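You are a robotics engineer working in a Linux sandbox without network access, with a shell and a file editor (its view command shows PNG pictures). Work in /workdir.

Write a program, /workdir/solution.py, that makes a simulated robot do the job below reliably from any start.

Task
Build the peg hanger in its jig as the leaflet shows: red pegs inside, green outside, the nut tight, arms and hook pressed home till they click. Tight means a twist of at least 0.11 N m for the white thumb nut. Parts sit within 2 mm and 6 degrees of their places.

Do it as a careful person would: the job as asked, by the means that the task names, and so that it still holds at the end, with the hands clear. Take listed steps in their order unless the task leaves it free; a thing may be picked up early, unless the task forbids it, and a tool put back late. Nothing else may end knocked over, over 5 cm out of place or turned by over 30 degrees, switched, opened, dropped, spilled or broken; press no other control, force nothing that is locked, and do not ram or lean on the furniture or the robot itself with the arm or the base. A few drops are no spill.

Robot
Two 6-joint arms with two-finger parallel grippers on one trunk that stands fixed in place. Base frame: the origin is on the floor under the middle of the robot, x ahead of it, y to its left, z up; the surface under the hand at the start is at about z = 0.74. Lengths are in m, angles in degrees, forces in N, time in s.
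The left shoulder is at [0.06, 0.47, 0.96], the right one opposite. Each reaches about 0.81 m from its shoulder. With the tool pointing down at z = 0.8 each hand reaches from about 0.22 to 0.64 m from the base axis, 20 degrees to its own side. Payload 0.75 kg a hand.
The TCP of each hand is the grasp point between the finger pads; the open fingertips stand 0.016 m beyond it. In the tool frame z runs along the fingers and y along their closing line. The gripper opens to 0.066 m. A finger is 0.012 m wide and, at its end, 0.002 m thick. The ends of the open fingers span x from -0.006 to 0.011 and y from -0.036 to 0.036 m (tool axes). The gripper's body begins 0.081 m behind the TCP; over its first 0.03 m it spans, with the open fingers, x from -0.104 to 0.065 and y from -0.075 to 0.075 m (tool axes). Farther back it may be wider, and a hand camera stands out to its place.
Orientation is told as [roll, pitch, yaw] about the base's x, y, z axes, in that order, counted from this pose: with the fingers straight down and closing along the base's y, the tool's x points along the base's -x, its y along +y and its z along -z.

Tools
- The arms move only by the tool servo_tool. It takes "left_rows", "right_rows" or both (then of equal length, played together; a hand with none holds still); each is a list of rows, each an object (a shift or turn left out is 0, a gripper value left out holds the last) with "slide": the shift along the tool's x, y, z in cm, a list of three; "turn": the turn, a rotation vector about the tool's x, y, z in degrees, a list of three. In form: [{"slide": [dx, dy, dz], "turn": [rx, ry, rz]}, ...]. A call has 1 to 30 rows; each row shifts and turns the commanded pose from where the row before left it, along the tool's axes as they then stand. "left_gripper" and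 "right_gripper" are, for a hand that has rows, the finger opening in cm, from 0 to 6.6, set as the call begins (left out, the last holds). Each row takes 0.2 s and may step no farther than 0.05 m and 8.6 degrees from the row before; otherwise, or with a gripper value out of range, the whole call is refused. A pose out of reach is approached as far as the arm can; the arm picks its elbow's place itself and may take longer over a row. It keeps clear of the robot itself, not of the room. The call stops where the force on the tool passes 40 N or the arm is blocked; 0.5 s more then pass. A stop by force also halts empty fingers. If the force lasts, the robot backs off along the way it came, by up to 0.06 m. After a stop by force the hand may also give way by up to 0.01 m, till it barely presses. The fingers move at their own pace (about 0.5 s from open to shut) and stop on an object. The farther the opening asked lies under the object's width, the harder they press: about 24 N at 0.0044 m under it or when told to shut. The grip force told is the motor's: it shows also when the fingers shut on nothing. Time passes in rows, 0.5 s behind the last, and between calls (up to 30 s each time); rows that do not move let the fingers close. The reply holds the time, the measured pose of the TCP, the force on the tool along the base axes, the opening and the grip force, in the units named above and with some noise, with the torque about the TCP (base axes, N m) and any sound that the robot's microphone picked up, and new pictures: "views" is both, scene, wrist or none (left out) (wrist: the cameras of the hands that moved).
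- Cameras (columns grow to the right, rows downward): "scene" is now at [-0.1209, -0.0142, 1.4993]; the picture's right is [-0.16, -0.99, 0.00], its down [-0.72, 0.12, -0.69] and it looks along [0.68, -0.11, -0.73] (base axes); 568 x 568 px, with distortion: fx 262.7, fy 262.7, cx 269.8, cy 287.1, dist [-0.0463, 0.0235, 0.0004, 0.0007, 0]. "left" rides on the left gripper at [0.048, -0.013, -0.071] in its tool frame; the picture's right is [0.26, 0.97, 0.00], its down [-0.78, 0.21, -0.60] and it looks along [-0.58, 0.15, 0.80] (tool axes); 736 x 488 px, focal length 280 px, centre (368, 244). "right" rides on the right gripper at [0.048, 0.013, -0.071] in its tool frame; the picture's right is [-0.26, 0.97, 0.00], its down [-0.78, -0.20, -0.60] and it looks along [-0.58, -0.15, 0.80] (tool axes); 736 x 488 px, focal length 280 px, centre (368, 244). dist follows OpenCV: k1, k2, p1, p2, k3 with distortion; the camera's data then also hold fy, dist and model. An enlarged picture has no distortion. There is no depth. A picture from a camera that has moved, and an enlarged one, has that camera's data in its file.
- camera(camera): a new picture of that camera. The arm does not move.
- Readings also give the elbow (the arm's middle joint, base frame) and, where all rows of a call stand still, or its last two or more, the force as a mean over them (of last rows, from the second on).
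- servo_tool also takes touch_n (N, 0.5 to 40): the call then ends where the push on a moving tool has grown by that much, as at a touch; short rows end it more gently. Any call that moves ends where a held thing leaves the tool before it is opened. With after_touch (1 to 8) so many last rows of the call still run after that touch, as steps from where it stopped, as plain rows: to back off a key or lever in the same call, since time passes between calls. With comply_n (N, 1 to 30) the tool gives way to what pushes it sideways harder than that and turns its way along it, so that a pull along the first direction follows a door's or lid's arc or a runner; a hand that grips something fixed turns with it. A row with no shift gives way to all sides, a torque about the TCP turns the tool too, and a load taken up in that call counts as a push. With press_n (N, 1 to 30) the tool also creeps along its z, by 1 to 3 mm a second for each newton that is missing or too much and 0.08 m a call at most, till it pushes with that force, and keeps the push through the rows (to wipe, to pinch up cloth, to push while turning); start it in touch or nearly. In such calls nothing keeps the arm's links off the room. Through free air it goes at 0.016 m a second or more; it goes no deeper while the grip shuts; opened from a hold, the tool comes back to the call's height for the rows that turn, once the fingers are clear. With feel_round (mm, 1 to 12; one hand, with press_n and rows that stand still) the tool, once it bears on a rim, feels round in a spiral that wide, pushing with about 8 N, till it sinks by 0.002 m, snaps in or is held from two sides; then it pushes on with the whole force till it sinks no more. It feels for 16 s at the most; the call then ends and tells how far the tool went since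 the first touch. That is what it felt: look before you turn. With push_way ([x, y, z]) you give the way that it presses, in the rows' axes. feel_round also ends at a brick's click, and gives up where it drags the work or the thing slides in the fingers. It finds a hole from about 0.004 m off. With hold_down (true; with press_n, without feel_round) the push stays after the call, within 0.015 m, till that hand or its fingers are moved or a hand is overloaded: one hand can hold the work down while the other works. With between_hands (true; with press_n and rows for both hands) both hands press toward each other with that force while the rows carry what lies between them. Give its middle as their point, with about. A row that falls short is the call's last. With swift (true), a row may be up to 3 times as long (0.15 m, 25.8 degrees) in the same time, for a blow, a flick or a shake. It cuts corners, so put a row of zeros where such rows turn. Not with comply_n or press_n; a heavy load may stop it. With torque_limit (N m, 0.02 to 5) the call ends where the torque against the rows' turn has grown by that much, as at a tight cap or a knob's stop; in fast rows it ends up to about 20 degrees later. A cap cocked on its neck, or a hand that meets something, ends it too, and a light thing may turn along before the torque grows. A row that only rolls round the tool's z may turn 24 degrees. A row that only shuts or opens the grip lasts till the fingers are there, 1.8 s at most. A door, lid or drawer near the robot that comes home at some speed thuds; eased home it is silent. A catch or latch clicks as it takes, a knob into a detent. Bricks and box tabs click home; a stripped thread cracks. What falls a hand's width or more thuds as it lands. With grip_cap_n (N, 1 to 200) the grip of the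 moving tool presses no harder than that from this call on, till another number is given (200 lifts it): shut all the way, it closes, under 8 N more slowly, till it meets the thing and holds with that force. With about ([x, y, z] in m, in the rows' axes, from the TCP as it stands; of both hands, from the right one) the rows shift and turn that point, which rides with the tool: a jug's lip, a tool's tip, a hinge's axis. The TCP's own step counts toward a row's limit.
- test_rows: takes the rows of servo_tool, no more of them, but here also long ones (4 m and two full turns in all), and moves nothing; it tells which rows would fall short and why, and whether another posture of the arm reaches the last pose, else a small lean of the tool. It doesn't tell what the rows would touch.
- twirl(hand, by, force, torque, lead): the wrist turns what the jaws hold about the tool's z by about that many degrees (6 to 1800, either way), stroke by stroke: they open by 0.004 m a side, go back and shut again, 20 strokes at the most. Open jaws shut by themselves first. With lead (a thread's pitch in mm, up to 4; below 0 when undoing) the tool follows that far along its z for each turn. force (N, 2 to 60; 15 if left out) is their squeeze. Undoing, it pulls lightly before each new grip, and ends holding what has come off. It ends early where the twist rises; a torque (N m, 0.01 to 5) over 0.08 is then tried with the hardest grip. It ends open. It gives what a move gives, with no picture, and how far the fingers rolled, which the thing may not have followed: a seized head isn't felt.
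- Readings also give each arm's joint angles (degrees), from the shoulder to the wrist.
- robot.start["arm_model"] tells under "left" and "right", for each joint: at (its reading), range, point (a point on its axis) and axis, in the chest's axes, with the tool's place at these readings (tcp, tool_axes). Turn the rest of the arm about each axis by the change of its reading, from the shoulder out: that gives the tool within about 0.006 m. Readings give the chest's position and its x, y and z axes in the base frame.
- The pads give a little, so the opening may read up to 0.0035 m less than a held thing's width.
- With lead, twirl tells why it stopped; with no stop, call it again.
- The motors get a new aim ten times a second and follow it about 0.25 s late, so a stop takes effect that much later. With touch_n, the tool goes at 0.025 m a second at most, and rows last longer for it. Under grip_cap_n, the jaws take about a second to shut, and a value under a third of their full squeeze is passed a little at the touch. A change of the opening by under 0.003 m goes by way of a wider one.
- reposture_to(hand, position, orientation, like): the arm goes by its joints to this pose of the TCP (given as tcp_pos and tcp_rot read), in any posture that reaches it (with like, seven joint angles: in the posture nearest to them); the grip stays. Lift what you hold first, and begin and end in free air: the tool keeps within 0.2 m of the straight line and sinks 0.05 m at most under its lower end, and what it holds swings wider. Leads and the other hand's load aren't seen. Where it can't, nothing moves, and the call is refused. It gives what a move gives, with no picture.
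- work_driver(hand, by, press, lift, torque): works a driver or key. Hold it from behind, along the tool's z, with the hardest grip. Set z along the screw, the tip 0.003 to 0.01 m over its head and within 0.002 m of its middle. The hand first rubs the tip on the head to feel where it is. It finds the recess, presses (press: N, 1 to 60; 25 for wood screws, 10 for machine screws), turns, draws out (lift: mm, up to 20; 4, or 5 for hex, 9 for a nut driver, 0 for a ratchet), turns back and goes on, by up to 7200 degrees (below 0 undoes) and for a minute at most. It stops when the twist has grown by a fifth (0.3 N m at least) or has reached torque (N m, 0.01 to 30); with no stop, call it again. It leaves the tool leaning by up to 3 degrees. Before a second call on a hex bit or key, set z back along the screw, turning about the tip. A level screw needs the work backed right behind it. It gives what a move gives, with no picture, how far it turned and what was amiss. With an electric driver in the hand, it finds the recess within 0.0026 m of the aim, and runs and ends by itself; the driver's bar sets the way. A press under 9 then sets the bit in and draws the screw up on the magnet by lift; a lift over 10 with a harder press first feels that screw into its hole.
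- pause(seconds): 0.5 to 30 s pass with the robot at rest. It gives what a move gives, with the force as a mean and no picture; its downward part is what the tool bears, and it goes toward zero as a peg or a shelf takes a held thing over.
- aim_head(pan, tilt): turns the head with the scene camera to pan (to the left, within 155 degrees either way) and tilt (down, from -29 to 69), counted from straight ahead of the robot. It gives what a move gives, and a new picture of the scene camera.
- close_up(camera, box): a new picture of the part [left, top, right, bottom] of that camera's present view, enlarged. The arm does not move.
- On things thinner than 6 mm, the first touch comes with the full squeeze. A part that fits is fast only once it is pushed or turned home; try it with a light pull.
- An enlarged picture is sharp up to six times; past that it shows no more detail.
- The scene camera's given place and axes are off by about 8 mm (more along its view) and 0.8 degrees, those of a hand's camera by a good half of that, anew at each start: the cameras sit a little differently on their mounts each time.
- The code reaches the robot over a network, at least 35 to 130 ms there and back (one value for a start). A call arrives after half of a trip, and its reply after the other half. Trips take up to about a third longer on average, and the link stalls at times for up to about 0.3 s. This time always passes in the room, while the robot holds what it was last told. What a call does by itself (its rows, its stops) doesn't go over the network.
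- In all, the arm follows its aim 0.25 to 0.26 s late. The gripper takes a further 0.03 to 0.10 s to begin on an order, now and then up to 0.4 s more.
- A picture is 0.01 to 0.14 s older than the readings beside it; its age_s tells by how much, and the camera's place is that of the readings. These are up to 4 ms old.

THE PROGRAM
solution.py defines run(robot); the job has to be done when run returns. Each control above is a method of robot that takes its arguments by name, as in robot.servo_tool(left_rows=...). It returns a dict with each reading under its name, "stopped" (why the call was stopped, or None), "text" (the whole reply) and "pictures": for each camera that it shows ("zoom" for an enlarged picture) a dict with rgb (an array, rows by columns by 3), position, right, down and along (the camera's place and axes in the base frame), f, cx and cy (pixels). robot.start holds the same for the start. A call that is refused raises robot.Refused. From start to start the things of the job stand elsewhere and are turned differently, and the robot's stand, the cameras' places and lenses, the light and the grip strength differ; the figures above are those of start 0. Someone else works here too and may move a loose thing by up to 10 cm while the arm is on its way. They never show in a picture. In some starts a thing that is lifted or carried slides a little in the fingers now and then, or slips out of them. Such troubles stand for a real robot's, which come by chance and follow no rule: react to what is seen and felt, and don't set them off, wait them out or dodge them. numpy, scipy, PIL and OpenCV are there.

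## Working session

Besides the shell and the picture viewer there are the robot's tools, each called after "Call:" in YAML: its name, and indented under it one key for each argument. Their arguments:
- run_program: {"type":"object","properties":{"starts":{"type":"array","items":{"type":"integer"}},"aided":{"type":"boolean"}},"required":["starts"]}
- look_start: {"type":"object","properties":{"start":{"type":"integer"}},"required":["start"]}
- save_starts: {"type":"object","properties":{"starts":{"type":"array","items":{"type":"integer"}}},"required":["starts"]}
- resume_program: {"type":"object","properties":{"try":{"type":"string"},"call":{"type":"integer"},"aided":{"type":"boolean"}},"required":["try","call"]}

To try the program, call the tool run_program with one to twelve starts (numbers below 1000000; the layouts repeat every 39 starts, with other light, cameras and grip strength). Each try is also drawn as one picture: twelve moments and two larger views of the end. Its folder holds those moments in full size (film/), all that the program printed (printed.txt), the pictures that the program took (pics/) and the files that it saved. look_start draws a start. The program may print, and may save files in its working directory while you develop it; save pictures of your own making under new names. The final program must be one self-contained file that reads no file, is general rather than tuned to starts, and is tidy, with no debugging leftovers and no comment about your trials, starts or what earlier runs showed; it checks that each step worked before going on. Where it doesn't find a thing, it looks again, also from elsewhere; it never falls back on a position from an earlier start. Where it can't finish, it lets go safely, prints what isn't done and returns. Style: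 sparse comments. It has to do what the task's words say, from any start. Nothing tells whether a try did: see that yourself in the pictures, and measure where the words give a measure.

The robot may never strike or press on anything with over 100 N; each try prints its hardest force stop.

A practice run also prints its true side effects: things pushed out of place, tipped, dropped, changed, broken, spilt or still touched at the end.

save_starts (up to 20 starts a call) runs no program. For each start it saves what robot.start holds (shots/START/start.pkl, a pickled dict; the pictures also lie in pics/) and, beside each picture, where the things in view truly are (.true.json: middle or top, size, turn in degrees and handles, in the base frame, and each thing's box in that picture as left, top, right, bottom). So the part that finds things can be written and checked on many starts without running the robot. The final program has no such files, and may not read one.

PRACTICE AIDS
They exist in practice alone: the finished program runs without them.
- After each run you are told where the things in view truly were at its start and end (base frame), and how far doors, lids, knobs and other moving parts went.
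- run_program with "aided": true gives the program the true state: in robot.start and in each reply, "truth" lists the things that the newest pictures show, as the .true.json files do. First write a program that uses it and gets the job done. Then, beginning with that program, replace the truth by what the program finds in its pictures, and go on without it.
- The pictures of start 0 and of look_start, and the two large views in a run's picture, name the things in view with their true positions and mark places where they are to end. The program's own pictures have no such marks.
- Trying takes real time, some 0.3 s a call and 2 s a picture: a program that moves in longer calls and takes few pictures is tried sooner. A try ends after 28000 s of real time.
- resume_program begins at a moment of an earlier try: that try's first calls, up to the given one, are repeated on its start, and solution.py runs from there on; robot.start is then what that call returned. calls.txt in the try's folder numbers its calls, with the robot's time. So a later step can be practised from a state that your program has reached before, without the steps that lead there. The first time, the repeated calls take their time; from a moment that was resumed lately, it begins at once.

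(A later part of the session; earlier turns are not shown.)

```bash
cd /workdir/dev; cat p1_geom.py p2_vision.py
```

```text
from functools import lru_cache

import cv2
import numpy as np
from scipy.linalg import block_diag
from scipy.spatial import ConvexHull
from scipy.spatial.transform import Rotation

MM = 0.001
DEG = np.pi / 180
X, Y, Z = np.eye(3)


# ---------------------------------------------------------------- poses

def pose(place=(0, 0, 0), turn=None):
    T = np.eye(4)
    T[:3, 3] = place
    if turn is not None:
        T[:3, :3] = turn
    return T


def rot(vector):
    return cv2.Rodrigues(np.asarray(vector, float))[0]


def rotvec(R):
    return Rotation.from_matrix(R[:3, :3]).as_rotvec()


def inv(T):
    return pose(-T[:3, :3].T @ T[:3, 3], T[:3, :3].T)


def carry(T, points):
    return np.asarray(points) @ T[:3, :3].T + T[:3, 3]


def nudge(T, step):
    """T shifted, and turned about its own origin, along its parent's axes."""
    return pose(T[:3, 3] + step[:3], rot(step[3:]) @ T[:3, :3])


def gap(A, B):
    """The step that nudges B onto A."""
    return np.r_[A[:3, 3] - B[:3, 3], rotvec(A[:3, :3] @ B[:3, :3].T)]


def norm(v):
    return np.linalg.norm(v, axis=-1)


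def unit(v):
    return v / (norm(v)[..., None] + 1e-12)


def wrap(angle, period=2 * np.pi):
    return (angle + period / 2) % period - period / 2


def heading(v):
    return np.arctan2(v[1], v[0])


def flat(place, yaw=0.0):
    return pose(place, rot(Z * yaw))


def raised(T, height):
    return pose(Z * height) @ T


def between(a, b):
    """The shortest turn that takes direction a to direction b."""
    axis = np.cross(a, b)
    if norm(axis) < 1e-6:
        axis = 1e-9 * np.cross(a, np.eye(3)[abs(a).argmin()])
    return rot(axis / norm(axis) * np.arctan2(norm(axis), a @ b))


def slant(a, b=Z):
    return np.arccos(np.clip(a @ b, -1, 1))


def lever(p):
    """Maps a step about the point p to the same step about the origin."""
    return np.block([[np.eye(3), np.cross(np.eye(3), p)], [np.zeros((3, 3)), np.eye(3)]])


def spread(shift, turn):
    """The covariance of a step, from its deviations in mm and degrees."""
    return np.diag(np.r_[np.ones(3) * shift * MM, np.ones(3) * turn * DEG] ** 2)


# ---------------------------------------------------------------- meshes (sizes in mm)

def loft(loops, closed=False):
    """A solid through loops of equal length: capped, or joined into a ring."""
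    loops = np.asarray(loops, float)
    m, n = loops.shape[:2]
    faces = []
    for i in range(m if closed else m - 1):
        a, b = i * n, (i + 1) % m * n
        for j in range(n):
            k = (j + 1) % n
            faces += [(a + j, a + k, b + k), (a + j, b + k, b + j)]
    if not closed:
        last = (m - 1) * n
        for j in range(1, n - 1):
            faces += [(0, j + 1, j), (last, last + j, last + j + 1)]
    points, faces = loops.reshape(-1, 3), np.array(faces)
    if np.linalg.det(points[faces]).sum() < 0:
        faces = faces[:, ::-1]
    return points, faces


def lathe(profile, at=(0, 0), closed=False, n=24):
    a = (np.arange(n) + 0.5) * 2 * np.pi / n
    scale = 2 ** 0.5 if n == 4 else 2 / (1 + np.cos(np.pi / n))
    return loft([np.c_[at[0] + scale * r * np.cos(a), at[1] + scale * r * np.sin(a), np.full(n, z)]
                 for r, z in profile], closed)


def stack(*layers):
    """A solid through rectangles (x0, x1, y0, y1, z)."""
    return loft([[(x0, y0, z), (x1, y0, z), (x1, y1, z), (x0, y1, z)] for x0, x1, y0, y1, z in layers])


def box(x0, x1, y0, y1, z0, z1):
    return stack((x0, x1, y0, y1, z0), (x0, x1, y0, y1, z1))


def tube(path, radius, n=16):
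    """A round bar along a path of (x, z) points."""
    path = np.array([(x, 0, z) for x, z in path], float)
    side = np.cross(Y, unit(np.gradient(path, axis=0)))
    a = np.arange(n)[:, None] * 2 * np.pi / n
    return loft([p + radius * (np.cos(a) * s + np.sin(a) * Y) for p, s in zip(path, side)])


def spun(solid, degrees):
    return solid[0] @ rot(Z * degrees * DEG).T, solid[1]


class Mesh:
    """Solids with their edges; those under `hiding` only cover what lies behind them."""

    def __init__(self, *solids, hiding=()):
        points, faces, edges = [], [], {}
        for i, (p, f) in enumerate([*solids, *hiding]):
            for face in f + sum(map(len, points)):
                if i < len(solids):
                    for a, b in zip(face, np.roll(face, 1)):
                        edges.setdefault((min(a, b), max(a, b)), []).append(len(faces))
                faces.append(face)
            points.append(p * MM)
        self.points, self.faces = np.vstack(points), np.array(faces)
        a, b, c = self.points[self.faces].transpose(1, 0, 2)
        self.normals = unit(np.cross(b - a, c - a) * 1e6)
        self.offsets = (self.normals * a).sum(1)
        self.edges = np.array(list(edges), int).reshape(-1, 2)
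        self.beside = np.array(list(edges.values()), int).reshape(-1, 2)
        self.sharp = self.normals[self.beside].prod(1).sum(1) < np.cos(28 * DEG)
        self.middle = (self.points.min(0) + self.points.max(0)) / 2
        self.radius = norm(self.points - self.middle).max()
        self.blocks = []
        for p in points:
            low, high = p.min(0), p.max(0)
            middle, half = (low + high) / 2, (high - low) / 2
            self.blocks.append((middle, half, half[0] * (norm((p - middle)[:, :2]).max() < 1.1 * half[:2].min())))
        self.skin = self.dotted(0.006)

    def dotted(self, spacing):
        """Points spread over the surface."""
        corners = self.points[self.faces]
        area = norm(np.cross(corners[:, 1] - corners[:, 0], corners[:, 2] - corners[:, 0]))
        corners = np.repeat(corners, np.minimum(np.ceil(2 * area / spacing ** 2), 200).astype(int), 0)
        shares = np.random.default_rng(0).dirichlet([0.5] * 3, len(corners))
        points = np.vstack([self.points, (corners * shares[..., None]).sum(1)])
        return points[np.unique(np.floor(points / spacing), axis=0, return_index=True)[1]]

    def distance(self, points):
        """From each point to the nearest of the boxes and cylinders that hold the solids."""
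        middle, half, rounding = map(np.array, zip(*self.blocks))
        out = abs(points[:, None] - middle) - half
        side = out[..., :2] + rounding[:, None]
        side = norm(np.maximum(side, 0)) + np.minimum(side.max(-1), 0) - rounding
        up = out[..., 2]
        return (np.hypot(np.maximum(side, 0), np.maximum(up, 0)) + np.minimum(np.maximum(side, up), 0)).min(1)


# ---------------------------------------------------------------- pictures

OTHER, PURPLE, WHITE, RED, GREEN, BLACK, WOOD = range(7)


def ramp(value, low, high):
    return np.clip((value - low) / (high - low), 0, 1)


class Picture:
    def __init__(self, data, wood=None):
        rgb = np.asarray(data['rgb'], np.uint8)
        self.f, self.centre = data['f'], np.array([data['cx'], data['cy']], float)
        if data.get('dist') is not None:
            K = np.array([[self.f, 0, data['cx']], [0, data.get('fy', self.f), data['cy']], [0, 0, 1]])
            straight = K.copy()
            straight[1, 1] = self.f
            rgb = cv2.undistort(rgb, K, np.array(data['dist'], float), None, straight)
        self.size = np.array(rgb.shape[1::-1])
        u, _, v = np.linalg.svd(np.array([data['right'], data['down'], data['along']]).T)
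        self.told = pose(data['position'], u @ v)
        self.rgb = cv2.GaussianBlur(rgb.astype(np.float32), (0, 0), 0.8)
        self.wood = self.wood_colour() if wood is None else wood
        self.colours = self.classify()
        self.cache = {}

    def wood_colour(self):
        px = self.rgb[::4, ::4].reshape(-1, 3) + 1
        r, g, b = px.T
        woody = (r > 60) & (r < 250) & (g > 0.55 * r) & (g < 0.9 * r) & (b < 0.85 * g) & (b > 0.25 * r)
        return np.median(px[woody], 0) if woody.sum() > 200 else np.array([180.0, 125.0, 80.0])

    def classify(self):
        """How much each pixel looks like each colour, judged against the wood in the same light."""
        r, g, b = self.rgb.transpose(2, 0, 1) + 4
        wr, wg, wb = self.wood + 4
        blue, red = np.log(b / g * wg / wb), np.log(r / g * wg / wr)
        light = np.log(np.maximum(np.maximum(r / wr, g / wg), 0.6 * b / wb))
        maps = np.zeros(r.shape + (7,), np.float32)
        maps[..., PURPLE] = ramp(blue, 0.42, 0.62) * ramp(red, -0.42, -0.25) * ramp(-red, -0.6, -0.4)
        maps[..., WHITE] = (ramp(blue - red, 0.15, 0.5) * ramp(np.log(b / wb), -0.3, 0.3)
                            * ramp(-blue, -0.6, -0.45) * ramp(red, -0.6, -0.45))
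        maps[..., RED] = ramp(red, 0.3, 0.6) * ramp(blue, -0.1, 0.1)
        maps[..., GREEN] = ramp(-red, 0.4, 0.65) * ramp(-blue, -0.45, -0.3)
        maps[..., BLACK] = ramp(-light, 0.6, 1.1) * (1 - maps.max(-1))
        return maps

    def blurred(self, colour, width):
        if (colour, width) not in self.cache:
            self.cache[colour, width] = cv2.GaussianBlur(self.colours[..., colour], (0, 0), 0.6 * width)
        return self.cache[colour, width]

    def project(self, points):
        return self.centre + self.f * points[..., :2] / np.maximum(points[..., 2:], 1e-3)

    def rays(self, pixels):
        return np.c_[(pixels - self.centre) / self.f, np.ones(len(pixels))]

    def holds(self, pixels, margin=0):
        return ((pixels >= margin) & (pixels < self.size - margin)).all(-1)

    def sees(self, mesh, T):
        middle = carry(T, mesh.middle)
        low, high = -self.centre / self.f, (self.size - self.centre) / self.f
        walls = unit(np.array([[1, 0, -low[0]], [0, 1, -low[1]], [-1, 0, high[0]], [0, -1, high[1]]]))
        return (walls @ middle > -mesh.radius).all()


def cast(rays, scene):
    """Depth, index in the scene and normal of what each ray meets first."""
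    depth, hit, normal = np.full(len(rays), 9.0), np.full(len(rays), -1), np.zeros((len(rays), 3))
    for i, (mesh, T, _) in enumerate(scene):
        near = np.nonzero(norm(np.cross(unit(rays), carry(T, mesh.middle))) < mesh.radius)[0]
        front = mesh.normals @ inv(T)[:3, 3] > mesh.offsets
        if not len(near) or not front.any():
            continue
        a, b, c = carry(T, mesh.points)[mesh.faces[front]].transpose(1, 0, 2)
        d = rays[near]
        inside = (d @ np.cross(a, b).T <= 0) & (d @ np.cross(b, c).T <= 0) & (d @ np.cross(c, a).T <= 0)
        ray, face = np.nonzero(inside)
        n = (mesh.normals[front] @ T[:3, :3].T)[face]
        z = (n * a[face]).sum(1) / np.minimum((n * d[ray]).sum(1), -1e-9)
        order = np.argsort(-z)
        order = order[(z[order] > 0) & (z[order] < depth[near[ray[order]]])]
        k = near[ray[order]]
        depth[k], hit[k], normal[k] = z[order], i, n[order]
    return depth, hit, normal


class Edges:
    """Points on the edges that a scene of (mesh, pose in the camera, colour) should show."""

    def __init__(self, pic, scene, wanted, spacing=6.0):
        rows = []
        for i in wanted:
            mesh, T, _ = scene[i]
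            front = (mesh.normals @ inv(T)[:3, 3] > mesh.offsets)[mesh.beside]
            ends = carry(T, mesh.points)[mesh.edges]
            ids = np.nonzero(((front[:, 0] != front[:, 1]) | (mesh.sharp & front[:, 0]))
                             & (ends[:, :, 2].min(1) > 0.008))[0]
            px = pic.project(ends[ids])
            length = np.minimum(norm(px[:, 1] - px[:, 0]), 900) + 1e-6
            marks = np.arange(spacing / 2, length.sum(), spacing)
            k = np.searchsorted(np.cumsum(length), marks)
            t = 1 - (np.cumsum(length)[k] - marks) / length[k]
            a, b = ends[ids[k]].transpose(1, 0, 2)
            rows.append(np.c_[np.full(len(k), i), ids[k], t, a + t[:, None] * (b - a), unit(px[k, 1] - px[k, 0])])
        rows = np.vstack(rows) if rows else np.zeros((0, 8))
        rows = rows[pic.holds(pic.project(rows[:, 3:6]), 4)]
        px, across = pic.project(rows[:, 3:6]), rows[:, [7, 6]] * [1, -1]
        depth, hit, normal = cast(pic.rays(np.vstack([px, px - 1.5 * across, px + 1.5 * across])), scene)
        depth, hit, normal = depth.reshape(3, -1), hit.reshape(3, -1), normal.reshape(3, -1, 3)
        colours = np.array([c for _, _, c in scene] + [OTHER])[hit[1:]]
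        z, own = rows[:, 5], rows[:, 0].astype(int)
        shown = (depth[0] > z - 0.0006) & (hit[1:] == own).any(0)
        shown &= ((hit[1:] == own) | (depth[1:] > z - 0.002)).all(0)
        shown &= ((colours[0] != colours[1]) | ((normal[1] * normal[2]).sum(1) < np.cos(28 * DEG))
                  | (abs(depth[1] - depth[2]) > 0.005))
        self.item, self.edge, self.along = own[shown], rows[shown, 1].astype(int), rows[shown, 2]
        self.points, self.pixels, self.across = rows[shown, 3:6], px[shown], across[shown]
        self.colours = colours[:, shown]
        self.outline = self.colours[0] != self.colours[1]

    def search(self, pic, reach):
        """Scores how well each place within `reach` pixels across an edge looks like that edge."""
        n = len(self.item)
        self.steps = np.arange(-reach - 1, reach + 2)
        line = self.pixels[:, None] - 0.5 + np.arange(-reach - 4, reach + 5)[:, None] * self.across[:, None]
        side = self.across[:, None, ::-1] * [1.5, -1.5]
        maps = [(line + k * side).astype(np.float32) for k in (0, -1, 1)]
        rgb = sum(cv2.remap(pic.rgb, m, None, cv2.INTER_LINEAR, borderMode=cv2.BORDER_REPLICATE) for m in maps) / 3
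        at = np.clip(np.rint(line).astype(int), 0, pic.size - 1)
        first, second = (pic.colours[at[..., 1], at[..., 0], c[:, None]] for c in self.colours)
        contrast = norm(rgb[:, 4:-2] - rgb[:, 2:-4]) / (norm(rgb[:, 3:-3]) + 60)
        tinted = ~np.isin(self.colours, (OTHER, WOOD))
        rise = (tinted[0, :, None] * (first[:, :-6] - first[:, 6:])
                + tinted[1, :, None] * (second[:, 6:] - second[:, :-6]))
        match = np.where(self.outline[:, None], 0.12 + ramp(rise, 0.0, 0.6),
                         0.5 * np.minimum(first[:, :-6], first[:, 6:]))
        match[~tinted.any(0)] = 0.5
        mid, before, after = contrast[:, 1:-1], contrast[:, :-2], contrast[:, 2:]
        peak = (mid >= before) & (mid > after)
        self.offsets = self.steps[1:-1] + peak * 0.5 * (before - after) / np.minimum(before - 2 * mid + after, -1e-9)
        self.scores = peak * match[:, 1:-1] * ramp(mid, 0.012, 0.07)
        return n

    def match(self, expected, width):
        """The best-looking edge near each expected offset, and its weight."""
        weights = self.scores / (1 + ((self.offsets - expected[:, None]) / width) ** 2)
        k = weights.argmax(1)[:, None]
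        return np.take_along_axis(self.offsets, k, 1)[:, 0], np.take_along_axis(self.scores, k, 1)[:, 0]

    def slopes(self, pic):
        """Pixels moved across the edge for each metre that its point moves along the camera's axes."""
        p, n = self.points, self.across
        return pic.f / p[:, 2:] * np.c_[n, -(n * p[:, :2]).sum(1) / p[:, 2]]


def paint(pic, scene, shrink):
    """A small picture of which item of the scene covers each pixel."""
    labels = np.full(tuple(pic.size[::-1] // shrink), -1, np.int16)
    for i in np.argsort([-norm(carry(T, mesh.middle)) for mesh, T, _ in scene]):
        mesh, T, _ = scene[i]
        corners = carry(T, mesh.points)[mesh.faces[mesh.normals @ inv(T)[:3, 3] > mesh.offsets]]
        corners = corners[corners[:, :, 2].min(1) > 0.004]
        for face in np.rint((pic.project(corners) / shrink - 0.5) * 8).astype(np.int32):
            cv2.fillConvexPoly(labels, face, int(i), shift=3)
    return labels


def likeness(pic, edges, shift, inset):
    """How well an outline, put at each set of pixels in `shift`, parts the colours that it should."""
    total = 0
    for side, sign in enumerate((-1, 1)):
        for colour in set(edges.colours[side, edges.outline]) - {OTHER, WOOD}:
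            k = edges.outline & (edges.colours[side] == colour)
            image = pic.blurred(colour, inset)
            for way in (1, -1):
                at = (shift[:, k] + way * sign * inset * edges.across[k] - 0.5).astype(np.float32)
                total = total + way * cv2.remap(image, at, None, cv2.INTER_LINEAR,
                                                borderMode=cv2.BORDER_REPLICATE).sum(1)
    return total / max(1, edges.outline.sum())


def rough_fit(pic, edges, origin, cov, insets, count=1500):
    """The likeliest step of a thing about its origin, by annealed random search."""
    random = np.random.default_rng(0)
    values, vectors = np.linalg.eigh(cov)
    root = vectors * np.sqrt(np.maximum(values, 0))
    draws = 1.4 * random.normal(size=(count, 6))
    for n, inset in enumerate(insets):
        steps = draws @ root.T
        turns = Rotation.from_rotvec(steps[:, 3:]).as_matrix()
        points = (edges.points - origin) @ turns.transpose(0, 2, 1) + (origin + steps[:, :3])[:, None]
        order = np.argsort(0.006 * (draws ** 2).sum(1) - likeness(pic, edges, pic.project(points), inset))
        best, kept = steps[order[0]], draws[order[:20]]
        draws = np.vstack([kept, np.repeat(kept, 30, 0) + 0.7 * 0.6 ** n * random.normal(size=(600, 6))])
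    return best
```

```bash
cd /workdir/dev; cat p3_things.py p4_belief.py
```

```text
# ---------------------------------------------------------------- the things

def ring(x):
    return lathe([(11.5, 0), (11.5, 9), (9, 9), (7.7, 7.7), (7.7, 0)], (x, 0), True)


def around(solid):
    return [spun(solid, angle) for angle in (0, 90, 180, 270)]


def finger(side, width):
    def layer(x0, x1, inner, outer, z):
        return x0, x1, side * (width / 2 + inner), side * (width / 2 + outer), z

    waist = layer(-18, 17.5, 4.55, 22, -30)
    bulge = loft([[(17.8 + 9.8 * np.cos(a), side * (width / 2 + y), -49.6 + 9.8 * np.sin(a))
                   for a in np.arange(12) * np.pi / 6] for y in (6.6, 25.6)])
    return (stack(layer(-1.8, 8.2, 0, 1.65, 16), waist), bulge, stack(waist, layer(-26, 22, 7, 26, -57)),
            stack(layer(-17, 19, 7, 26, -57), layer(-17, 19, 9, 26, -81)))


@lru_cache(maxsize=99)
def fingers(width):
    left, right = finger(1, width), finger(-1, width)
    return Mesh(left[0], right[0], hiding=left[1:] + right[1:])


LOOP = np.linspace(-55, 200, 22) * DEG
SOCKET = lathe([(10.4, -12.5), (10.4, 0), (7.9, 0), (6.7, -1.4), (6.7, -12.5)], (20, 0), True, 4)

HUB = Mesh(lathe([(33, -15.4), (33, -12.5)], n=40), *around(SOCKET), lathe([(5.9, -12.5), (5.9, 45.5), (4.45, 48)]))
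JIG = Mesh(box(-120, 120, -120, 120, -91, -74.5), box(-30, 30, -30, 30, -74.5, -16),
           *around(box(94, 102, -11.7, 11.7, -74.5, -0.5)))
BOARD = Mesh(box(-125, 125, -130, 130, -9, 0), box(58.5, 66.5, -120, 120, 0, 11.5),
             *[lathe([(10.2, 0), (10.2, 4.6), (7.4, 4.6), (7.4, 0)], (-16, y), True, 4) for y in (-90, -30, 30, 90)])
RACK = Mesh(box(-100, 100, -120, 120, -75, -67),
            *[box(x - 18, x + 18, *span) for x in (-50, 30)
              for span in ((-110, 110, -6, 0), (-110, -100, -67, -6), (100, 110, -67, -6))])
ARM = Mesh(box(-6.3, 42.5, -6.3, 6.3, 0, 9), box(61.5, 94.5, -6.3, 6.3, 0, 9), ring(52), ring(104),
           box(-6.3, 6.3, -6.3, 6.3, -12, 0))
DISC = Mesh(lathe([(6.3, 0), (27.3, 0), (27.3, 9), (24, 10.5), (6.3, 11)], closed=True, n=40))
NUT = Mesh(lathe([(6.3, 0), (13.3, 0), (13.3, 12.7), (6.3, 12.7)], closed=True))
PEG = Mesh(lathe([(10.9, 0), (10.9, 9.5), (9, 12)]),
           stack((-4.2, 4.2, -2.9, 2.9, -58), (-4.2, 4.2, -5.5, 5.5, -47.6), (-4.2, 4.2, -5.7, 5.7, 0)))
HOOK = Mesh(lathe([(9.5, 0), (9.5, 20.3), (4.5, 26.6)]), lathe([(3.65, 26), (3.65, 35.4)], n=16),
            tube([(0, 34), (0, 35.4), (4, 42), *zip(22 * np.cos(LOOP), 66.7 + 22 * np.sin(LOOP))], 3.65))
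PALM = Mesh(box(-30, 30, -75, 75, -111, -81), box(22, 65, -24, 24, -92, -60), box(-104, -30, -23, 23, -135, -81),
            box(-32, 32, -30, 30, -225, -111))
GROUND = Mesh(box(200, 1000, -1000, 1000, -40, 0), box(-300, 215, -700, 700, -40, 92))


class Kind:
    """A sort of part: where it is pinched, how far the fingertips pass that point, and how it can lie."""

    def __init__(self, mesh, pinch, width, depth, weight, downs, sides=()):
        self.mesh, self.pinch, self.width, self.depth = mesh, np.array(pinch) * MM, width, depth * MM
        self.sides = sides
        planes = ConvexHull(mesh.points).equations
        heights = -planes @ np.r_[np.array(weight) * MM, 1]
        faces = [planes[np.where(planes[:, :3] @ down > 0.9, heights, 1).argmin()] for down in downs]
        self.rests = [pose(-Z * face[3], between(face[:3], -Z)) for face in faces]


ARMS = Kind(ARM, (24, 0, 4.5), 12.6, 6, (44, 0, 3), (-Z, Z, Y, -Y), (Y, Z))
DISCS = Kind(DISC, (0, 0, 5), 54.6, 3.5, (0, 0, 5), (-Z, Z))
NUTS = Kind(NUT, (0, 0, 7), 26.6, 4.5, (0, 0, 6), (-Z, Z, X))
PEGS = Kind(PEG, (0, 0, 6), 21.8, 4.5, (0, 0, -12), (X, Y))
HOOKS = Kind(HOOK, (0, 0, 12), 19, 7, (0, 0, 35), (-Z, Y, -Y), (Y, X))


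# ---------------------------------------------------------------- what is known

class Belief:
    """One Gaussian over the errors of all frames: joints, cameras and things."""

    def __init__(self):
        self.frames, self.cov = [], np.zeros((0, 0))

    def add(self, frame, cov):
        self.frames.append(frame)
        self.cov = block_diag(self.cov, cov)
        return slice(len(self.cov) - 6, len(self.cov))

    def sway(self, frame):
        G = np.zeros((6, len(self.cov)))
        while frame is not None:
            G[:, frame.slot] = frame.basis()
            frame = frame.parent
        return G

    def relative(self, frame, viewer):
        """The frame as the viewer has it, and how each error would nudge that pose."""
        back = inv(viewer.world)
        axes = block_diag(back[:3, :3], back[:3, :3])
        return back @ frame.world, axes @ lever(-frame.world[:3, 3]) @ (self.sway(frame) - self.sway(viewer))

    def correct(self, step):
        for frame in self.frames:
            frame.correct(step[frame.slot])

    def learn(self, G, information, pull, noise):
        cross = self.cov @ G.T
        gain = cross @ np.linalg.inv(np.eye(len(G)) + information @ (G @ cross + noise))
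        self.correct(gain @ pull)
        self.cov -= gain @ information @ cross.T
        self.cov = (self.cov + self.cov.T) / 2


class Frame:
    def __init__(self, belief, parent, local, cov):
        self.belief, self.parent, self.local = belief, parent, local
        self.slot = belief.add(self, cov)

    @property
    def world(self):
        return self.local if self.parent is None else self.parent.world @ self.local

    @property
    def place(self):
        return self.world[:3, 3]

    def basis(self):
        R = np.eye(3) if self.parent is None else self.parent.world[:3, :3]
        return lever(self.place) @ block_diag(R, R)

    def correct(self, step):
        self.local = nudge(self.local, step)

    def doubt(self, cov, keep=1.0):
        self.belief.cov[self.slot] *= keep
        self.belief.cov[:, self.slot] *= keep
        self.belief.cov[self.slot, self.slot] += cov

    def put(self, parent, local, cov):
        self.parent, self.local = parent, local
        self.doubt(cov, 0.0)

    def hand_to(self, parent, cov):
        local, G = self.belief.relative(self, parent)
        F = np.eye(len(self.belief.cov))
        F[self.slot] = G
        self.belief.cov = F @ self.belief.cov @ F.T
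        self.parent, self.local = parent, local
        self.doubt(cov)


class Body(Frame):
    def __init__(self, name, mesh, colour, parent, local, cov):
        super().__init__(parent.belief, parent, local, cov)
        self.name, self.mesh, self.colour = name, mesh, colour


class Joints(Frame):
    """An arm, whose errors are the offsets of its joint readings."""

    def __init__(self, belief, model, chest):
        used = [i for i, axis in enumerate(model['axis']) if any(axis)]
        self.at, self.limits = np.array(model['at'])[used] * DEG, np.array(model['range'])[used] * DEG
        self.pivots, self.axes = np.array(model['point'])[used] + chest, unit(np.array(model['axis'])[used])
        u, _, v = np.linalg.svd(np.array(model['tool_axes']).T)
        self.end = pose(np.array(model['tcp']) + chest, u @ v)
        self.shoulder, self.wrist = self.pivots[1], carry(inv(self.end), self.pivots[4])
        self.links = norm(np.diff(self.pivots[[1, 2, 4]], axis=0))
        self.zero = np.zeros(6)
        self.zero = self.at - self.guess(self.end)[0]
        self.q, self.offsets = self.at.copy(), np.zeros(6)
        super().__init__(belief, None, self.end, np.diag(np.array([1, 0.5, 0.7, 2, 2, 2]) * DEG) ** 2)

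    def forward(self, q):
        """The tool's pose, and its step for each joint's turn."""
        T, axes, pivots = np.eye(4), np.zeros((6, 3)), np.zeros((6, 3))
        for i, (axis, pivot) in enumerate(zip(self.axes, self.pivots)):
            axes[i], pivots[i] = T[:3, :3] @ axis, carry(T, pivot)
            R = rot(axis * (q[i] - self.at[i]))
            T = T @ pose(pivot - R @ pivot, R)
        T = T @ self.end
        return T, np.vstack([np.cross(axes, T[:3, 3] - pivots).T, axes.T])

    def guess(self, T):
        """Near joint angles for one tool pose or many, and the reach that is left."""
        def angle(a, b, axis):
            return np.arctan2((np.cross(a, b) * axis).sum(-1), (a * b).sum(-1))

        out = T[..., :3, 3] + T[..., :3, :3] @ self.wrist - self.shoulder
        length, (upper, lower) = norm(out), self.links
        left = unit(np.cross(Z, out))
        rise = np.arcsin(out[..., 2] / length)
        first = np.arccos(np.clip((length ** 2 + upper ** 2 - lower ** 2) / (2 * length * upper), -1, 1))
        second = np.arccos(np.clip((length ** 2 + lower ** 2 - upper ** 2) / (2 * length * lower), -1, 1))
        forearm = np.cross(left, Z) * np.cos(rise - second)[..., None] + Z * np.sin(rise - second)[..., None]
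        y, z = T[..., :3, 1], T[..., :3, 2]
        hinge = unit(np.cross(forearm, z))
        q = [angle(Y, left, Z), -rise - first, first + second,
             angle(left, hinge, forearm), angle(forearm, z, hinge), angle(hinge, y, z)]
        return np.stack(q, -1) + self.zero, upper + lower - length

    def within_reach(self, T, spare):
        out = carry(T, self.wrist) - self.shoulder
        room = np.sqrt((self.links.sum() - spare) ** 2 - out[2] ** 2) - norm(out[:2])
        return pose(unit(out * [1, 1, 0]) * min(room, 0)) @ T

    def inverse(self, T):
        q = self.guess(T)[0]
        for _ in range(5):
            now, J = self.forward(q)
            q = q + np.linalg.solve(J.T @ J + 1e-6 * np.eye(6), J.T @ gap(T, now))
        return q

    def basis(self):
        return lever(self.place) @ self.jacobian

    def correct(self, step):
        self.offsets = self.offsets + step
        self.local, self.jacobian = self.forward(self.q + self.offsets)


def track(pic, camera, body, bodies):
    """Fits the body's edges in the picture and learns from it. Gives the share that fit; None if it is out of sight."""
    belief = body.belief
    T, G = belief.relative(body, camera)
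    if not pic.sees(body.mesh, T):
        return None
    sight = carry(T, body.mesh.middle)
    noise = spread(0.12, 0.12) + block_diag(np.outer(sight, sight) * 0.003 ** 2, np.zeros((3, 3)))
    cov = G @ belief.cov @ G.T + noise
    share = belief.cov @ G.T @ np.linalg.inv(cov)
    back = inv(camera.world)
    others = [b for b in bodies if b is not body and pic.sees(b.mesh, back @ b.world)]
    others = [(b, *belief.relative(b, camera)) for b in others]

    def outline(step):
        scene = [(b.mesh, nudge(U, H @ share @ step), b.colour) for b, U, H in others]
        edges = Edges(pic, [(body.mesh, nudge(T, step), body.colour), *scene], [0],
                      np.clip(pic.f * body.mesh.radius / norm(sight) / 14, 2.5, 7))
        slopes = edges.slopes(pic)
        swell = np.where(edges.colours[0] == body.colour, 1, -1) * edges.outline
        return edges, np.c_[slopes, np.cross(edges.points - T[:3, 3] - step[:3], slopes), swell]

    x = np.zeros(7)
    edges, J = outline(x[:6])
    if edges.outline.sum() < 15:
        return None
    vague = np.sqrt(np.mean((J[:, :6] @ cov * J[:, :6]).sum(1)))
    if vague > 2:
        x[:6] = rough_fit(pic, edges, T[:3, 3], cov, [w for w in (12, 8, 6, 4) if w < vague] + [3, 2.5, 2])
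        edges, J = outline(x[:6])
    prior = np.linalg.inv(block_diag(cov, 0.4 ** 2))
    for n, reach in enumerate((7, 4)):
        if n:
            edges, J = outline(x[:6])
        if edges.outline.sum() < 15:
            return None
        edges.search(pic, reach)
        sigma = np.hypot(0.45, 0.15 * MM * pic.f / edges.points[:, 2])
        start = np.r_[x[:6], 0]
        for width in np.geomspace(reach, 1.5, 4):
            expected = J @ (x - start)
            offsets, scores = edges.match(expected, width)
            weights = scores / (1 + ((offsets - expected) / (width * np.maximum(sigma, 1))) ** 2) ** 2
            weights *= min(1, 50 / (weights.sum() + 1e-9)) / sigma ** 2
            information, pull = J.T * weights @ J, J.T * weights @ (offsets + J @ start)
            x = np.linalg.solve(information + prior, pull)
    fit = np.mean(((abs(offsets - J @ (x - start)) < 2.5 * sigma) & (scores > 0.25))[edges.outline])
    if fit < 0.5 or x @ prior @ x > 60:
        return min(fit, 0.49)
    swell = information[:6, 6] / (information[6, 6] + prior[6, 6])
    belief.learn(G, information[:6, :6] - np.outer(swell, information[6, :6]), pull[:6] - swell * pull[6], noise)
    return fit
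```

```bash
cd /workdir/dev; cat p5_hand.py p6_bench.py
```

```text
# ---------------------------------------------------------------- the hands

OPEN = 66
SAG = np.array([0, 0.05, 0.02, 0.1, 0.0, 0])
LAG = np.array([0.3, 0.7, 0.45, 0.1, 0.15, 0.45]) * DEG
STIFFNESS = np.array([43, 265, 227, 10.4, 37, 10.4])
STILL = {'slide': [0, 0, 0], 'turn': [0, 0, 0]}


def tool_turn(roll, pitch, yaw):
    return Rotation.from_euler('xyz', [roll, pitch, yaw], degrees=True).as_matrix() @ np.diag([-1.0, 1.0, -1.0])


def rows_between(A, B, pace):
    turn, shift = rotvec(A[:3, :3].T @ B[:3, :3]), B[:3, 3] - A[:3, 3]
    n = int(max(norm(shift) / pace, norm(turn) / (8 * DEG))) + 1
    return [{'slide': (shift @ A[:3, :3] @ rot(turn * i / n) * 100 / n).tolist(), 'turn': (turn / n / DEG).tolist()}
            for i in range(n)]


@lru_cache(maxsize=99)
def gripper_points(width):
    """Points on the gripper, and the room that each should have."""
    points = np.vstack([fingers(width).skin, PALM.dotted(0.014)])
    return points, np.minimum(0.001 + 0.09 * (0.016 - points[:, 2]), 0.01)


class Hand:
    """Moves the true tool, allowing for the offsets, sag and friction of its joints."""

    def __init__(self, name, start, belief, call):
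        self.name, self.call = name, call
        self.joints = Joints(belief, start['arm_model'][name], start['chest position'])
        self.tool = Body('fingers', None, BLACK, self.joints, np.eye(4), spread(1, 0.3))
        self.palm = Body('palm', PALM, BLACK, self.tool, np.eye(4), spread(0, 0))
        self.read(start)
        self.mount = inv(self.reading) @ Picture(start['pictures'][name]).told
        self.camera = Frame(belief, self.tool, self.mount, spread(7, 0.5))
        self.aim = self.joints.q + self.sag(self.joints.q)
        self.held = None

    def read(self, reply):
        self.width = reply[self.name + '_width'] / MM
        self.force = np.array(reply.get(self.name + '_mean force', reply[self.name + '_ft_force']))
        self.tool.mesh = fingers(round(self.width, 1))
        self.sense(pose(reply[self.name + '_tcp_pos'], tool_turn(*reply[self.name + '_tcp_rot'])))

    def sense(self, reading):
        self.reading, q = reading, self.joints.inverse(reading)
        keep = np.exp(-0.003 - norm((q - self.joints.q) * [4, 4, 3, 2, 2, 1]))
        self.tool.correct((keep - 1) * gap(self.tool.local, np.eye(4)))
        self.tool.doubt((1 - keep ** 2) * spread(0.8, 0.25), keep)
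        self.joints.q = q
        self.joints.correct(0)

    def sag(self, q):
        T, J = self.joints.forward(q)
        return SAG * (J[2] + np.cross(J[3:].T, -0.1 * T[:3, 2])[:, 2])

    def angles(self, T):
        """The readings at which the tool is truly at T."""
        return self.joints.inverse(self.joints.within_reach(T @ inv(self.tool.local), 0.002)) - self.joints.offsets

    def strain(self, T):
        """How awkward tool poses are for the arm; infinite beyond its limits."""
        q, spare = self.joints.guess(T)
        read = q - self.joints.offsets
        margin = np.minimum(read - self.joints.limits[:, 0], self.joints.limits[:, 1] - read) / DEG
        short = np.stack([(0.034 - spare) / 0.009, (7 - margin[..., 1]) / 1.6, (28 - margin[..., 5]) / 7,
                          (abs(q[..., 3]) / DEG - 40) / 12, (30 - q[..., 4] / DEG) / 5], -1)
        lean = np.arccos(np.clip(-T[..., 2, 2], -1, 1)) / (25 * DEG)
        return np.where(short.max(-1) < 3.2, (np.maximum(short, 0) ** 2).sum(-1) + lean ** 2, np.inf)

    def send(self, aims, grip=None, pace=0.04, rest=0, **options):
        rows, T = [], self.joints.forward(self.aim)[0]
        for aim in aims:
            self.aim = np.clip(aim, self.joints.limits[:, 0] + 0.01, self.joints.limits[:, 1] - 0.01)
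            self.aim[2] = max(self.aim[2], self.joints.zero[2] + 7 * DEG)
            T, last = self.joints.forward(self.aim)[0], T
            rows += rows_between(last, T, pace)
        rows += [STILL] * rest
        if grip is not None:
            options[self.name + '_gripper'] = float(np.clip(grip, 0, OPEN)) / 10
        for i in range(0, len(rows), 30):
            reply = self.call('servo_tool', **{self.name + '_rows': rows[i:i + 30]}, **options)
            if reply['stopped'] or 'out of reach' in reply['text']:
                self.aim = self.joints.q + self.sag(self.joints.q)
            if reply['stopped']:
                break
        return reply

    def move(self, *poses, free=True, **options):
        """Along straight lines through the poses. In free air the outcome also shows where the aim stands."""
        start = self.joints.q
        path = [self.angles(T) for T in poses]
        ways = np.tanh(np.diff([start, *path], axis=0) / (0.5 * DEG))
        reply = self.send([q + self.sag(q) + LAG * way for q, way in zip(path, ways)], **options)
        if free:
            rest = self.joints.q + self.sag(self.joints.q)
            lag = self.aim - rest
            lag += 0.6 * ways[-1] ** 4 * (LAG * ways[-1] - lag)
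            self.aim = rest + np.clip(lag, -2 * LAG - 0.3 * DEG, 2 * LAG + 0.3 * DEG)
        return reply

    def miss(self, goal, point):
        """The step to the goal, about a point that rides with the tool."""
        return gap(goal @ pose(point), self.tool.world @ pose(point))

    def trim(self, step, point):
        """A small step, made mostly by the joints that stick least."""
        J = lever(-carry(self.tool.world, point)) @ self.joints.basis()
        weights = 1 / np.r_[[0.4 * MM] * 3, [1.0 * DEG] * 3] ** 2
        shy = 1 / (np.array([0.2, 0.2, 1.5, 4, 4, 4]) * DEG) ** 2
        turn = np.linalg.solve(J.T * weights @ J + np.diag(shy), J.T * weights @ step)
        return self.send([self.aim + turn * [1.3, 1.3, 1.1, 0.9, 0.8, 1.2]])

    def settle(self, goal, point=np.zeros(3), across=1.0, up=1.5, turn=2.0, tries=7):
        for _ in range(tries):
            step = self.miss(goal, point)
            if norm(step[:2]) < across * MM and abs(step[2]) < up * MM and norm(step[3:]) < turn * DEG:
                return True
            if norm(step[:3]) > 6 * MM or norm(step[3:]) > 3 * DEG:
                self.move(goal)
            else:
                self.trim(step, point)
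        return False

    def push(self, goal, force, point=np.zeros(3), **options):
        """Aims so far beyond the goal that the soft joints press on the point with that force."""
        q = self.angles(goal)
        T, J = self.joints.forward(q + self.joints.offsets)
        torques = (lever(T[:3, 3] - carry(T, point)) @ J)[:3].T @ force
        return self.send([q + self.sag(q) + torques / STIFFNESS + LAG * np.tanh(torques / 1.5)], **options)

    def grip(self, width, rest=2, **options):
        return self.send([], grip=width, rest=rest, **options)


# ---------------------------------------------------------------- the bench

TURNS = np.array([flat((0, 0, 0), yaw) for yaw in np.arange(24) * 15 * DEG])
LEANS = np.arange(-48, 49, 4) * DEG


class Trouble(Exception):
    pass


class Part(Body):
    def __init__(self, name, kind, colour, holder, place, yaw=0):
        super().__init__(name, kind.mesh, colour, holder, flat(np.array(place) * MM, yaw * DEG),
                         spread([0.7, 0.7, 0.2], [0.4, 0.4, 1.5]))
        self.kind, self.rise = kind, 0.066 if kind is PEGS else 0.025


def grasps(kind, W):
    """Tool poses that pinch a part lying at W."""
    if kind.sides:
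        lines = [s * axis for axis in kind.sides @ W[:3, :3].T for s in (1, -1) if abs(axis[2]) < 0.3]
    elif abs(W[2, 2]) > 0.8:
        lines = TURNS[:, :3, 1] @ W[:3, :3].T
    else:
        lines = [s * unit(np.cross(W[:3, 2], Z)) for s in (1, -1)]
    centre = carry(W, kind.pinch)
    depth = min(kind.depth, centre[2] - carry(W, kind.mesh.points)[:, 2].min() - 1.5 * MM)
    y, lean = np.repeat(np.reshape(lines, (-1, 3)), len(LEANS), 0), np.tile(LEANS, len(lines))[:, None]
    down = unit(y * y[:, 2:] - Z)
    z = down * np.cos(lean) + np.cross(y, down) * np.sin(lean)
    x, beyond = np.cross(y, z), (depth - 5 * MM * abs(np.sin(lean))) / np.cos(lean)
    poses = np.tile(np.eye(4), (len(y), 1, 1))
    poses[:, :3] = np.stack([x, y, z, centre - 3 * MM * x - (16 * MM - beyond) * z], -1)
    return poses


class Bench:
    """The robot and the things before it: looking, keeping clear, and choosing grips."""

    def __init__(self, robot):
        self.robot, self.belief, self.sounds = robot, Belief(), ''
        self.hands = [Hand(name, robot.start, self.belief, self.call) for name in ('left', 'right')]
        self.room = Frame(self.belief, None, np.eye(4), spread(0, 0))
        self.head = Frame(self.belief, None, Picture(robot.start['pictures']['scene']).told, spread(10, 0.8))
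        self.lenses, self.wood = dict(robot.start['pictures']), {}
        self.table = Body('table', GROUND, WOOD, self.room, flat(Z * 0.74), spread([0, 0, 2], 0))
        self.things = [self.table]

    def call(self, name, **arguments):
        reply = getattr(self.robot, name)(**arguments)
        if 'left_tcp_pos' in reply:
            for hand in self.hands:
                hand.read(reply)
        self.sounds += ' '.join(line for line in reply['text'].lower().splitlines() if 'sound' in line)
        return reply

    def other(self, hand):
        return self.hands[hand is self.hands[0]]

    def snap(self, hand, points=None, margin=0.0):
        """A picture from that hand, or from the head; enlarged round the points if there are any."""
        name, camera = (hand.name, hand.camera) if hand else ('scene', self.head)
        if points is None:
            data = self.call('camera', camera=name)['pictures'][name]
        else:
            lens = self.lenses[name]
            size = np.array(lens['rgb'].shape[1::-1])
            seen = carry(inv(camera.world), points)
            depth = np.maximum(seen[:, 2:], 0.03)
            pixels, extra = lens['f'] * seen[:, :2] / depth + [lens['cx'], lens['cy']], lens['f'] * margin / depth
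            low, high = np.maximum((pixels - extra).min(0), 0), np.minimum((pixels + extra).max(0), size)
            half = size / 2 * np.clip(((high - low) / size).max(), 1 / 6, 0.9)
            middle = np.clip((low + high) / 2, half, size - half)
            area = [int(v) for v in (*(middle - half), *(middle + half))]
            data = self.call('close_up', camera=name, box=area)['pictures']['zoom']
        pic = Picture(data, self.wood.get(name))
        self.wood[name] = pic.wood
        if hand:
            hand.sense(pic.told @ inv(hand.mount))
        return pic

    def visible(self, hand):
        return self.things + [h.tool for h in self.hands] + [h.palm for h in self.hands if h is not hand]

    def look(self, hand, bodies, focus=None):
        """Updates the bodies from one picture; tells how well each fitted."""
        camera = hand.camera if hand else self.head
        doubt = 0
        for body in focus or bodies:
            G = self.belief.relative(body, camera)[1]
            doubt = max(doubt, np.sqrt(np.trace((G @ self.belief.cov @ G.T)[:2, :2])))
        pic = self.snap(hand, np.vstack([carry(b.world, b.mesh.skin) for b in focus or bodies]), 0.006 + 2 * doubt)
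        return [track(pic, camera, body, self.visible(hand)) for body in bodies]

    def room_for(self, points, bodies):
        """The least distance from each point to the bodies, up to 3 cm."""
        least = np.full(len(points), 0.03)
        for body, W in bodies:
            local = carry(inv(W), points)
            near = ((local > body.mesh.points.min(0) - 0.03) & (local < body.mesh.points.max(0) + 0.03)).all(1)
            if near.any():
                least[near] = np.minimum(least[near], body.mesh.distance(local[near]))
        return least

    def obstacles(self, *but):
        return [(b, b.world) for b in self.things if b not in but]

    def crowding(self, T, width, bodies):
        """A cost for how near the gripper comes to things on its way straight down to T."""
        points, wanted = gripper_points(min(round(width), OPEN))
        points = carry(T, points)
        room = self.room_for(np.vstack([points + Z * up for up in (0, 0.012, 0.03)]), bodies)
        return np.inf if room.min() < 0 else 6 * max(0, (1 - room / (1.5 * np.tile(wanted, 3))).max()) ** 2 * 4

    def best_carry(self, part, start, lift, goals, drop, careful=True):
        """The cheapest (cost, hand, tool pose on the part, goal) that takes the part from start to one of the goals."""
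        picks = grasps(part.kind, start)
        holds = inv(start) @ picks
        places = goals[:, None] @ holds
        costs = np.array([np.maximum(hand.strain(picks), hand.strain(raised(picks, lift)))
                          + np.maximum(hand.strain(places), hand.strain(raised(places, drop))) for hand in self.hands])
        if part.kind is ARMS:
            costs += 8 * (holds[:, 0, 0] > 0)
        others, known, best = self.obstacles(part), {}, (np.inf, None, None, None)

        def crowding(T, W, spare):
            key = (spare, *np.rint(T[:3].ravel() * 500))
            if key not in known:
                known[key] = self.crowding(T, part.kind.width + spare, others + [(part, W)])
            return known[key]

        for k in np.argsort(costs, None)[:3000]:
            h, g, i = np.unravel_index(k, costs.shape)
            cost = costs[h, g, i]
            if cost >= best[0] or len(known) > 250:
                break
            if careful:
                cost += crowding(picks[i], start, 14)
            if careful and cost < best[0]:
                cost += crowding(places[g, i], goals[g], 8)
            if cost < best[0]:
                best = cost, self.hands[h], holds[i], goals[g]
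        return best

    def best_relay(self, part, goals, drop, middle=0.0):
        """A carry to a free place on the table from which the part can reach the goals."""
        options, others, top = [], self.obstacles(part, self.table), self.table.place[2]
        rest = part.kind.rests[0]
        for x in (0.3, 0.33, 0.36, 0.39):
            for y in middle + np.arange(-2, 3) * 0.03:
                spots = flat((x, y, top)) @ TURNS[::2] @ rest
                for group in spots[:, None] if part.kind.sides else [spots]:
                    if self.room_for(carry(group[0], part.mesh.skin), others).min() > 0.025:
                        cost = self.best_carry(part, part.world, part.rise, group, 0.025, False)[0]
                        if cost < np.inf:
                            options.append((cost + self.best_carry(part, group[0], 0.025, goals, drop, False)[0], group))
        best = np.inf, None, None, None
        for cost, group in sorted(options, key=lambda option: option[0])[:12]:
            if cost < best[0]:
                cost, *carrying = self.best_carry(part, part.world, part.rise, group, 0.025)
                if cost < best[0]:
                    cost += self.best_carry(part, carrying[2], 0.025, goals, drop)[0]
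                if cost < best[0]:
                    best = cost, *carrying
        return best

    def travel(self, hand, goal, grip=None):
        """Through free air, no higher than needed."""
        points = gripper_points(round(max(hand.width, grip or 0)))[0][::2]
        if hand.held:
            points = np.vstack([points, carry(hand.held.local, hand.held.mesh.skin)])
        partner = self.other(hand)
        bodies = self.obstacles(hand.held) + [(b, b.world) for b in (partner.tool, partner.palm)]
        start, goal = hand.tool.world, hand.joints.within_reach(goal, 0.004)
        a, b = hand.joints.inverse(start), hand.joints.inverse(goal)
        n = int(norm((b - a) * [0.6, 0.4, 0.3, 0.2, 0.2, 0.14]) / 0.035) + 1
        way = [hand.joints.forward(a + (b - a) * t)[0] for t in np.linspace(0, 1, 2 * n + 1)]
        best = -np.inf, None
        for level in min(start[2, 3], goal[2, 3]) + np.arange(0, 0.26, 0.02):
            path = [hand.joints.within_reach(raised(T, max(0, level - T[2, 3])), 0.004) for T in way]
            room = self.room_for(np.vstack([carry(T, points) for T in path[1:-1]]), bodies).min()
            best = max(best, (room, path), key=lambda option: option[0])
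            if room > 0.02:
                break
        path = [start, *best[1][::2], goal]
        hand.move(*[T for T, last in zip(path[1:], path) if norm(gap(T, last)) > 1e-3] or [goal], grip=grip, rest=2)

    def park(self, hand):
        self.travel(hand, pose(hand.joints.shoulder * [1, 1.06, 1] + [0.28, 0, 0.05], tool_turn(0, 0, 0)))

    def viewing(self, hand, point, distance, lean):
        """A pose from which the hand's camera sees the point between its fingers, looking away from its shoulder."""
        eye = hand.camera.local[:3, 3]
        sight = unit(-eye)
        yaw = heading(point - hand.joints.shoulder) - heading(tool_turn(0, -lean, 0) @ sight)
        R = tool_turn(0, -lean, yaw / DEG)
        return pose(point - R @ (eye + distance * sight), R)

    def watch(self, hand, point):
        self.travel(hand, self.viewing(hand, point, 0.33, 30), OPEN)

    def calibrate(self, hand):
        """Finds where the camera sits by the hand's own fingers."""
        fits = []
        for width in (OPEN, 40, 24):
            hand.grip(width, 3)
            if width == OPEN:
                fits.append(track(self.snap(hand), hand.camera, hand.tool, []))
            tips = np.array([(0.003, side * width / 2 * MM, 0.008) for side in (1, -1)])
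            fits.append(track(self.snap(hand, carry(hand.tool.world, tips), 0.025), hand.camera, hand.tool, []))
        hand.grip(OPEN)
        return sum((fit or 0) > 0.5 for fit in fits) >= 2

    def locate(self, holder, parts, tiles):
        """Yields the likeliest places on the table for a holder with its parts."""
        random, found = np.random.default_rng(1), []
        dots = [(p.colour, carry(inv(holder.world) @ p.world, random.permutation(p.mesh.skin)[:14])) for p in parts]
        for centre, pic in tiles:
            back = inv(self.head.world)
            taken = paint(pic, [(b.mesh, back @ b.world, 0) for b in self.things if b.colour != WOOD], 1) >= 0
            free = 1 - cv2.dilate(taken.astype(np.float32), np.ones((15, 15)))
            maps = {c: (pic.blurred(c, 6) - 0.7 * pic.blurred(c, 30)) * free for c, _ in dots}
            tries = np.r_[centre, 0] + random.uniform(-1, 1, (30000, 3)) * [0.18, 0.16, np.pi]
            for n in range(5):
                turns = Rotation.from_rotvec(tries[:, 2:] * Z).as_matrix().transpose(0, 2, 1)
                places = np.c_[tries[:, :2], np.full(len(tries), holder.place[2])][:, None]
                score = 0
                for colour, points in dots:
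                    pixels = pic.project(carry(back, points @ turns + places)).astype(np.float32)
                    score = score + cv2.remap(maps[colour], pixels, None, cv2.INTER_LINEAR).mean(1)
                kept = tries[np.argsort(-score)[:60]]
                tries = np.repeat(kept, 40, 0) + 0.6 ** n * random.normal(size=(2400, 3)) * [0.008, 0.008, 0.07]
            found.append((score.max(), kept[0]))
        for _, (x, y, yaw) in sorted(found, key=lambda option: -option[0]):
            yield flat((x, y, holder.local[2, 3]), yaw)

    def tiles(self):
        centres = [(0.52, y) for y in (-0.45, -0.15, 0.15, 0.45)]
        return [(c, self.snap(None, np.array([(*c, self.table.place[2] + 0.04)]), 0.3)) for c in centres]
```

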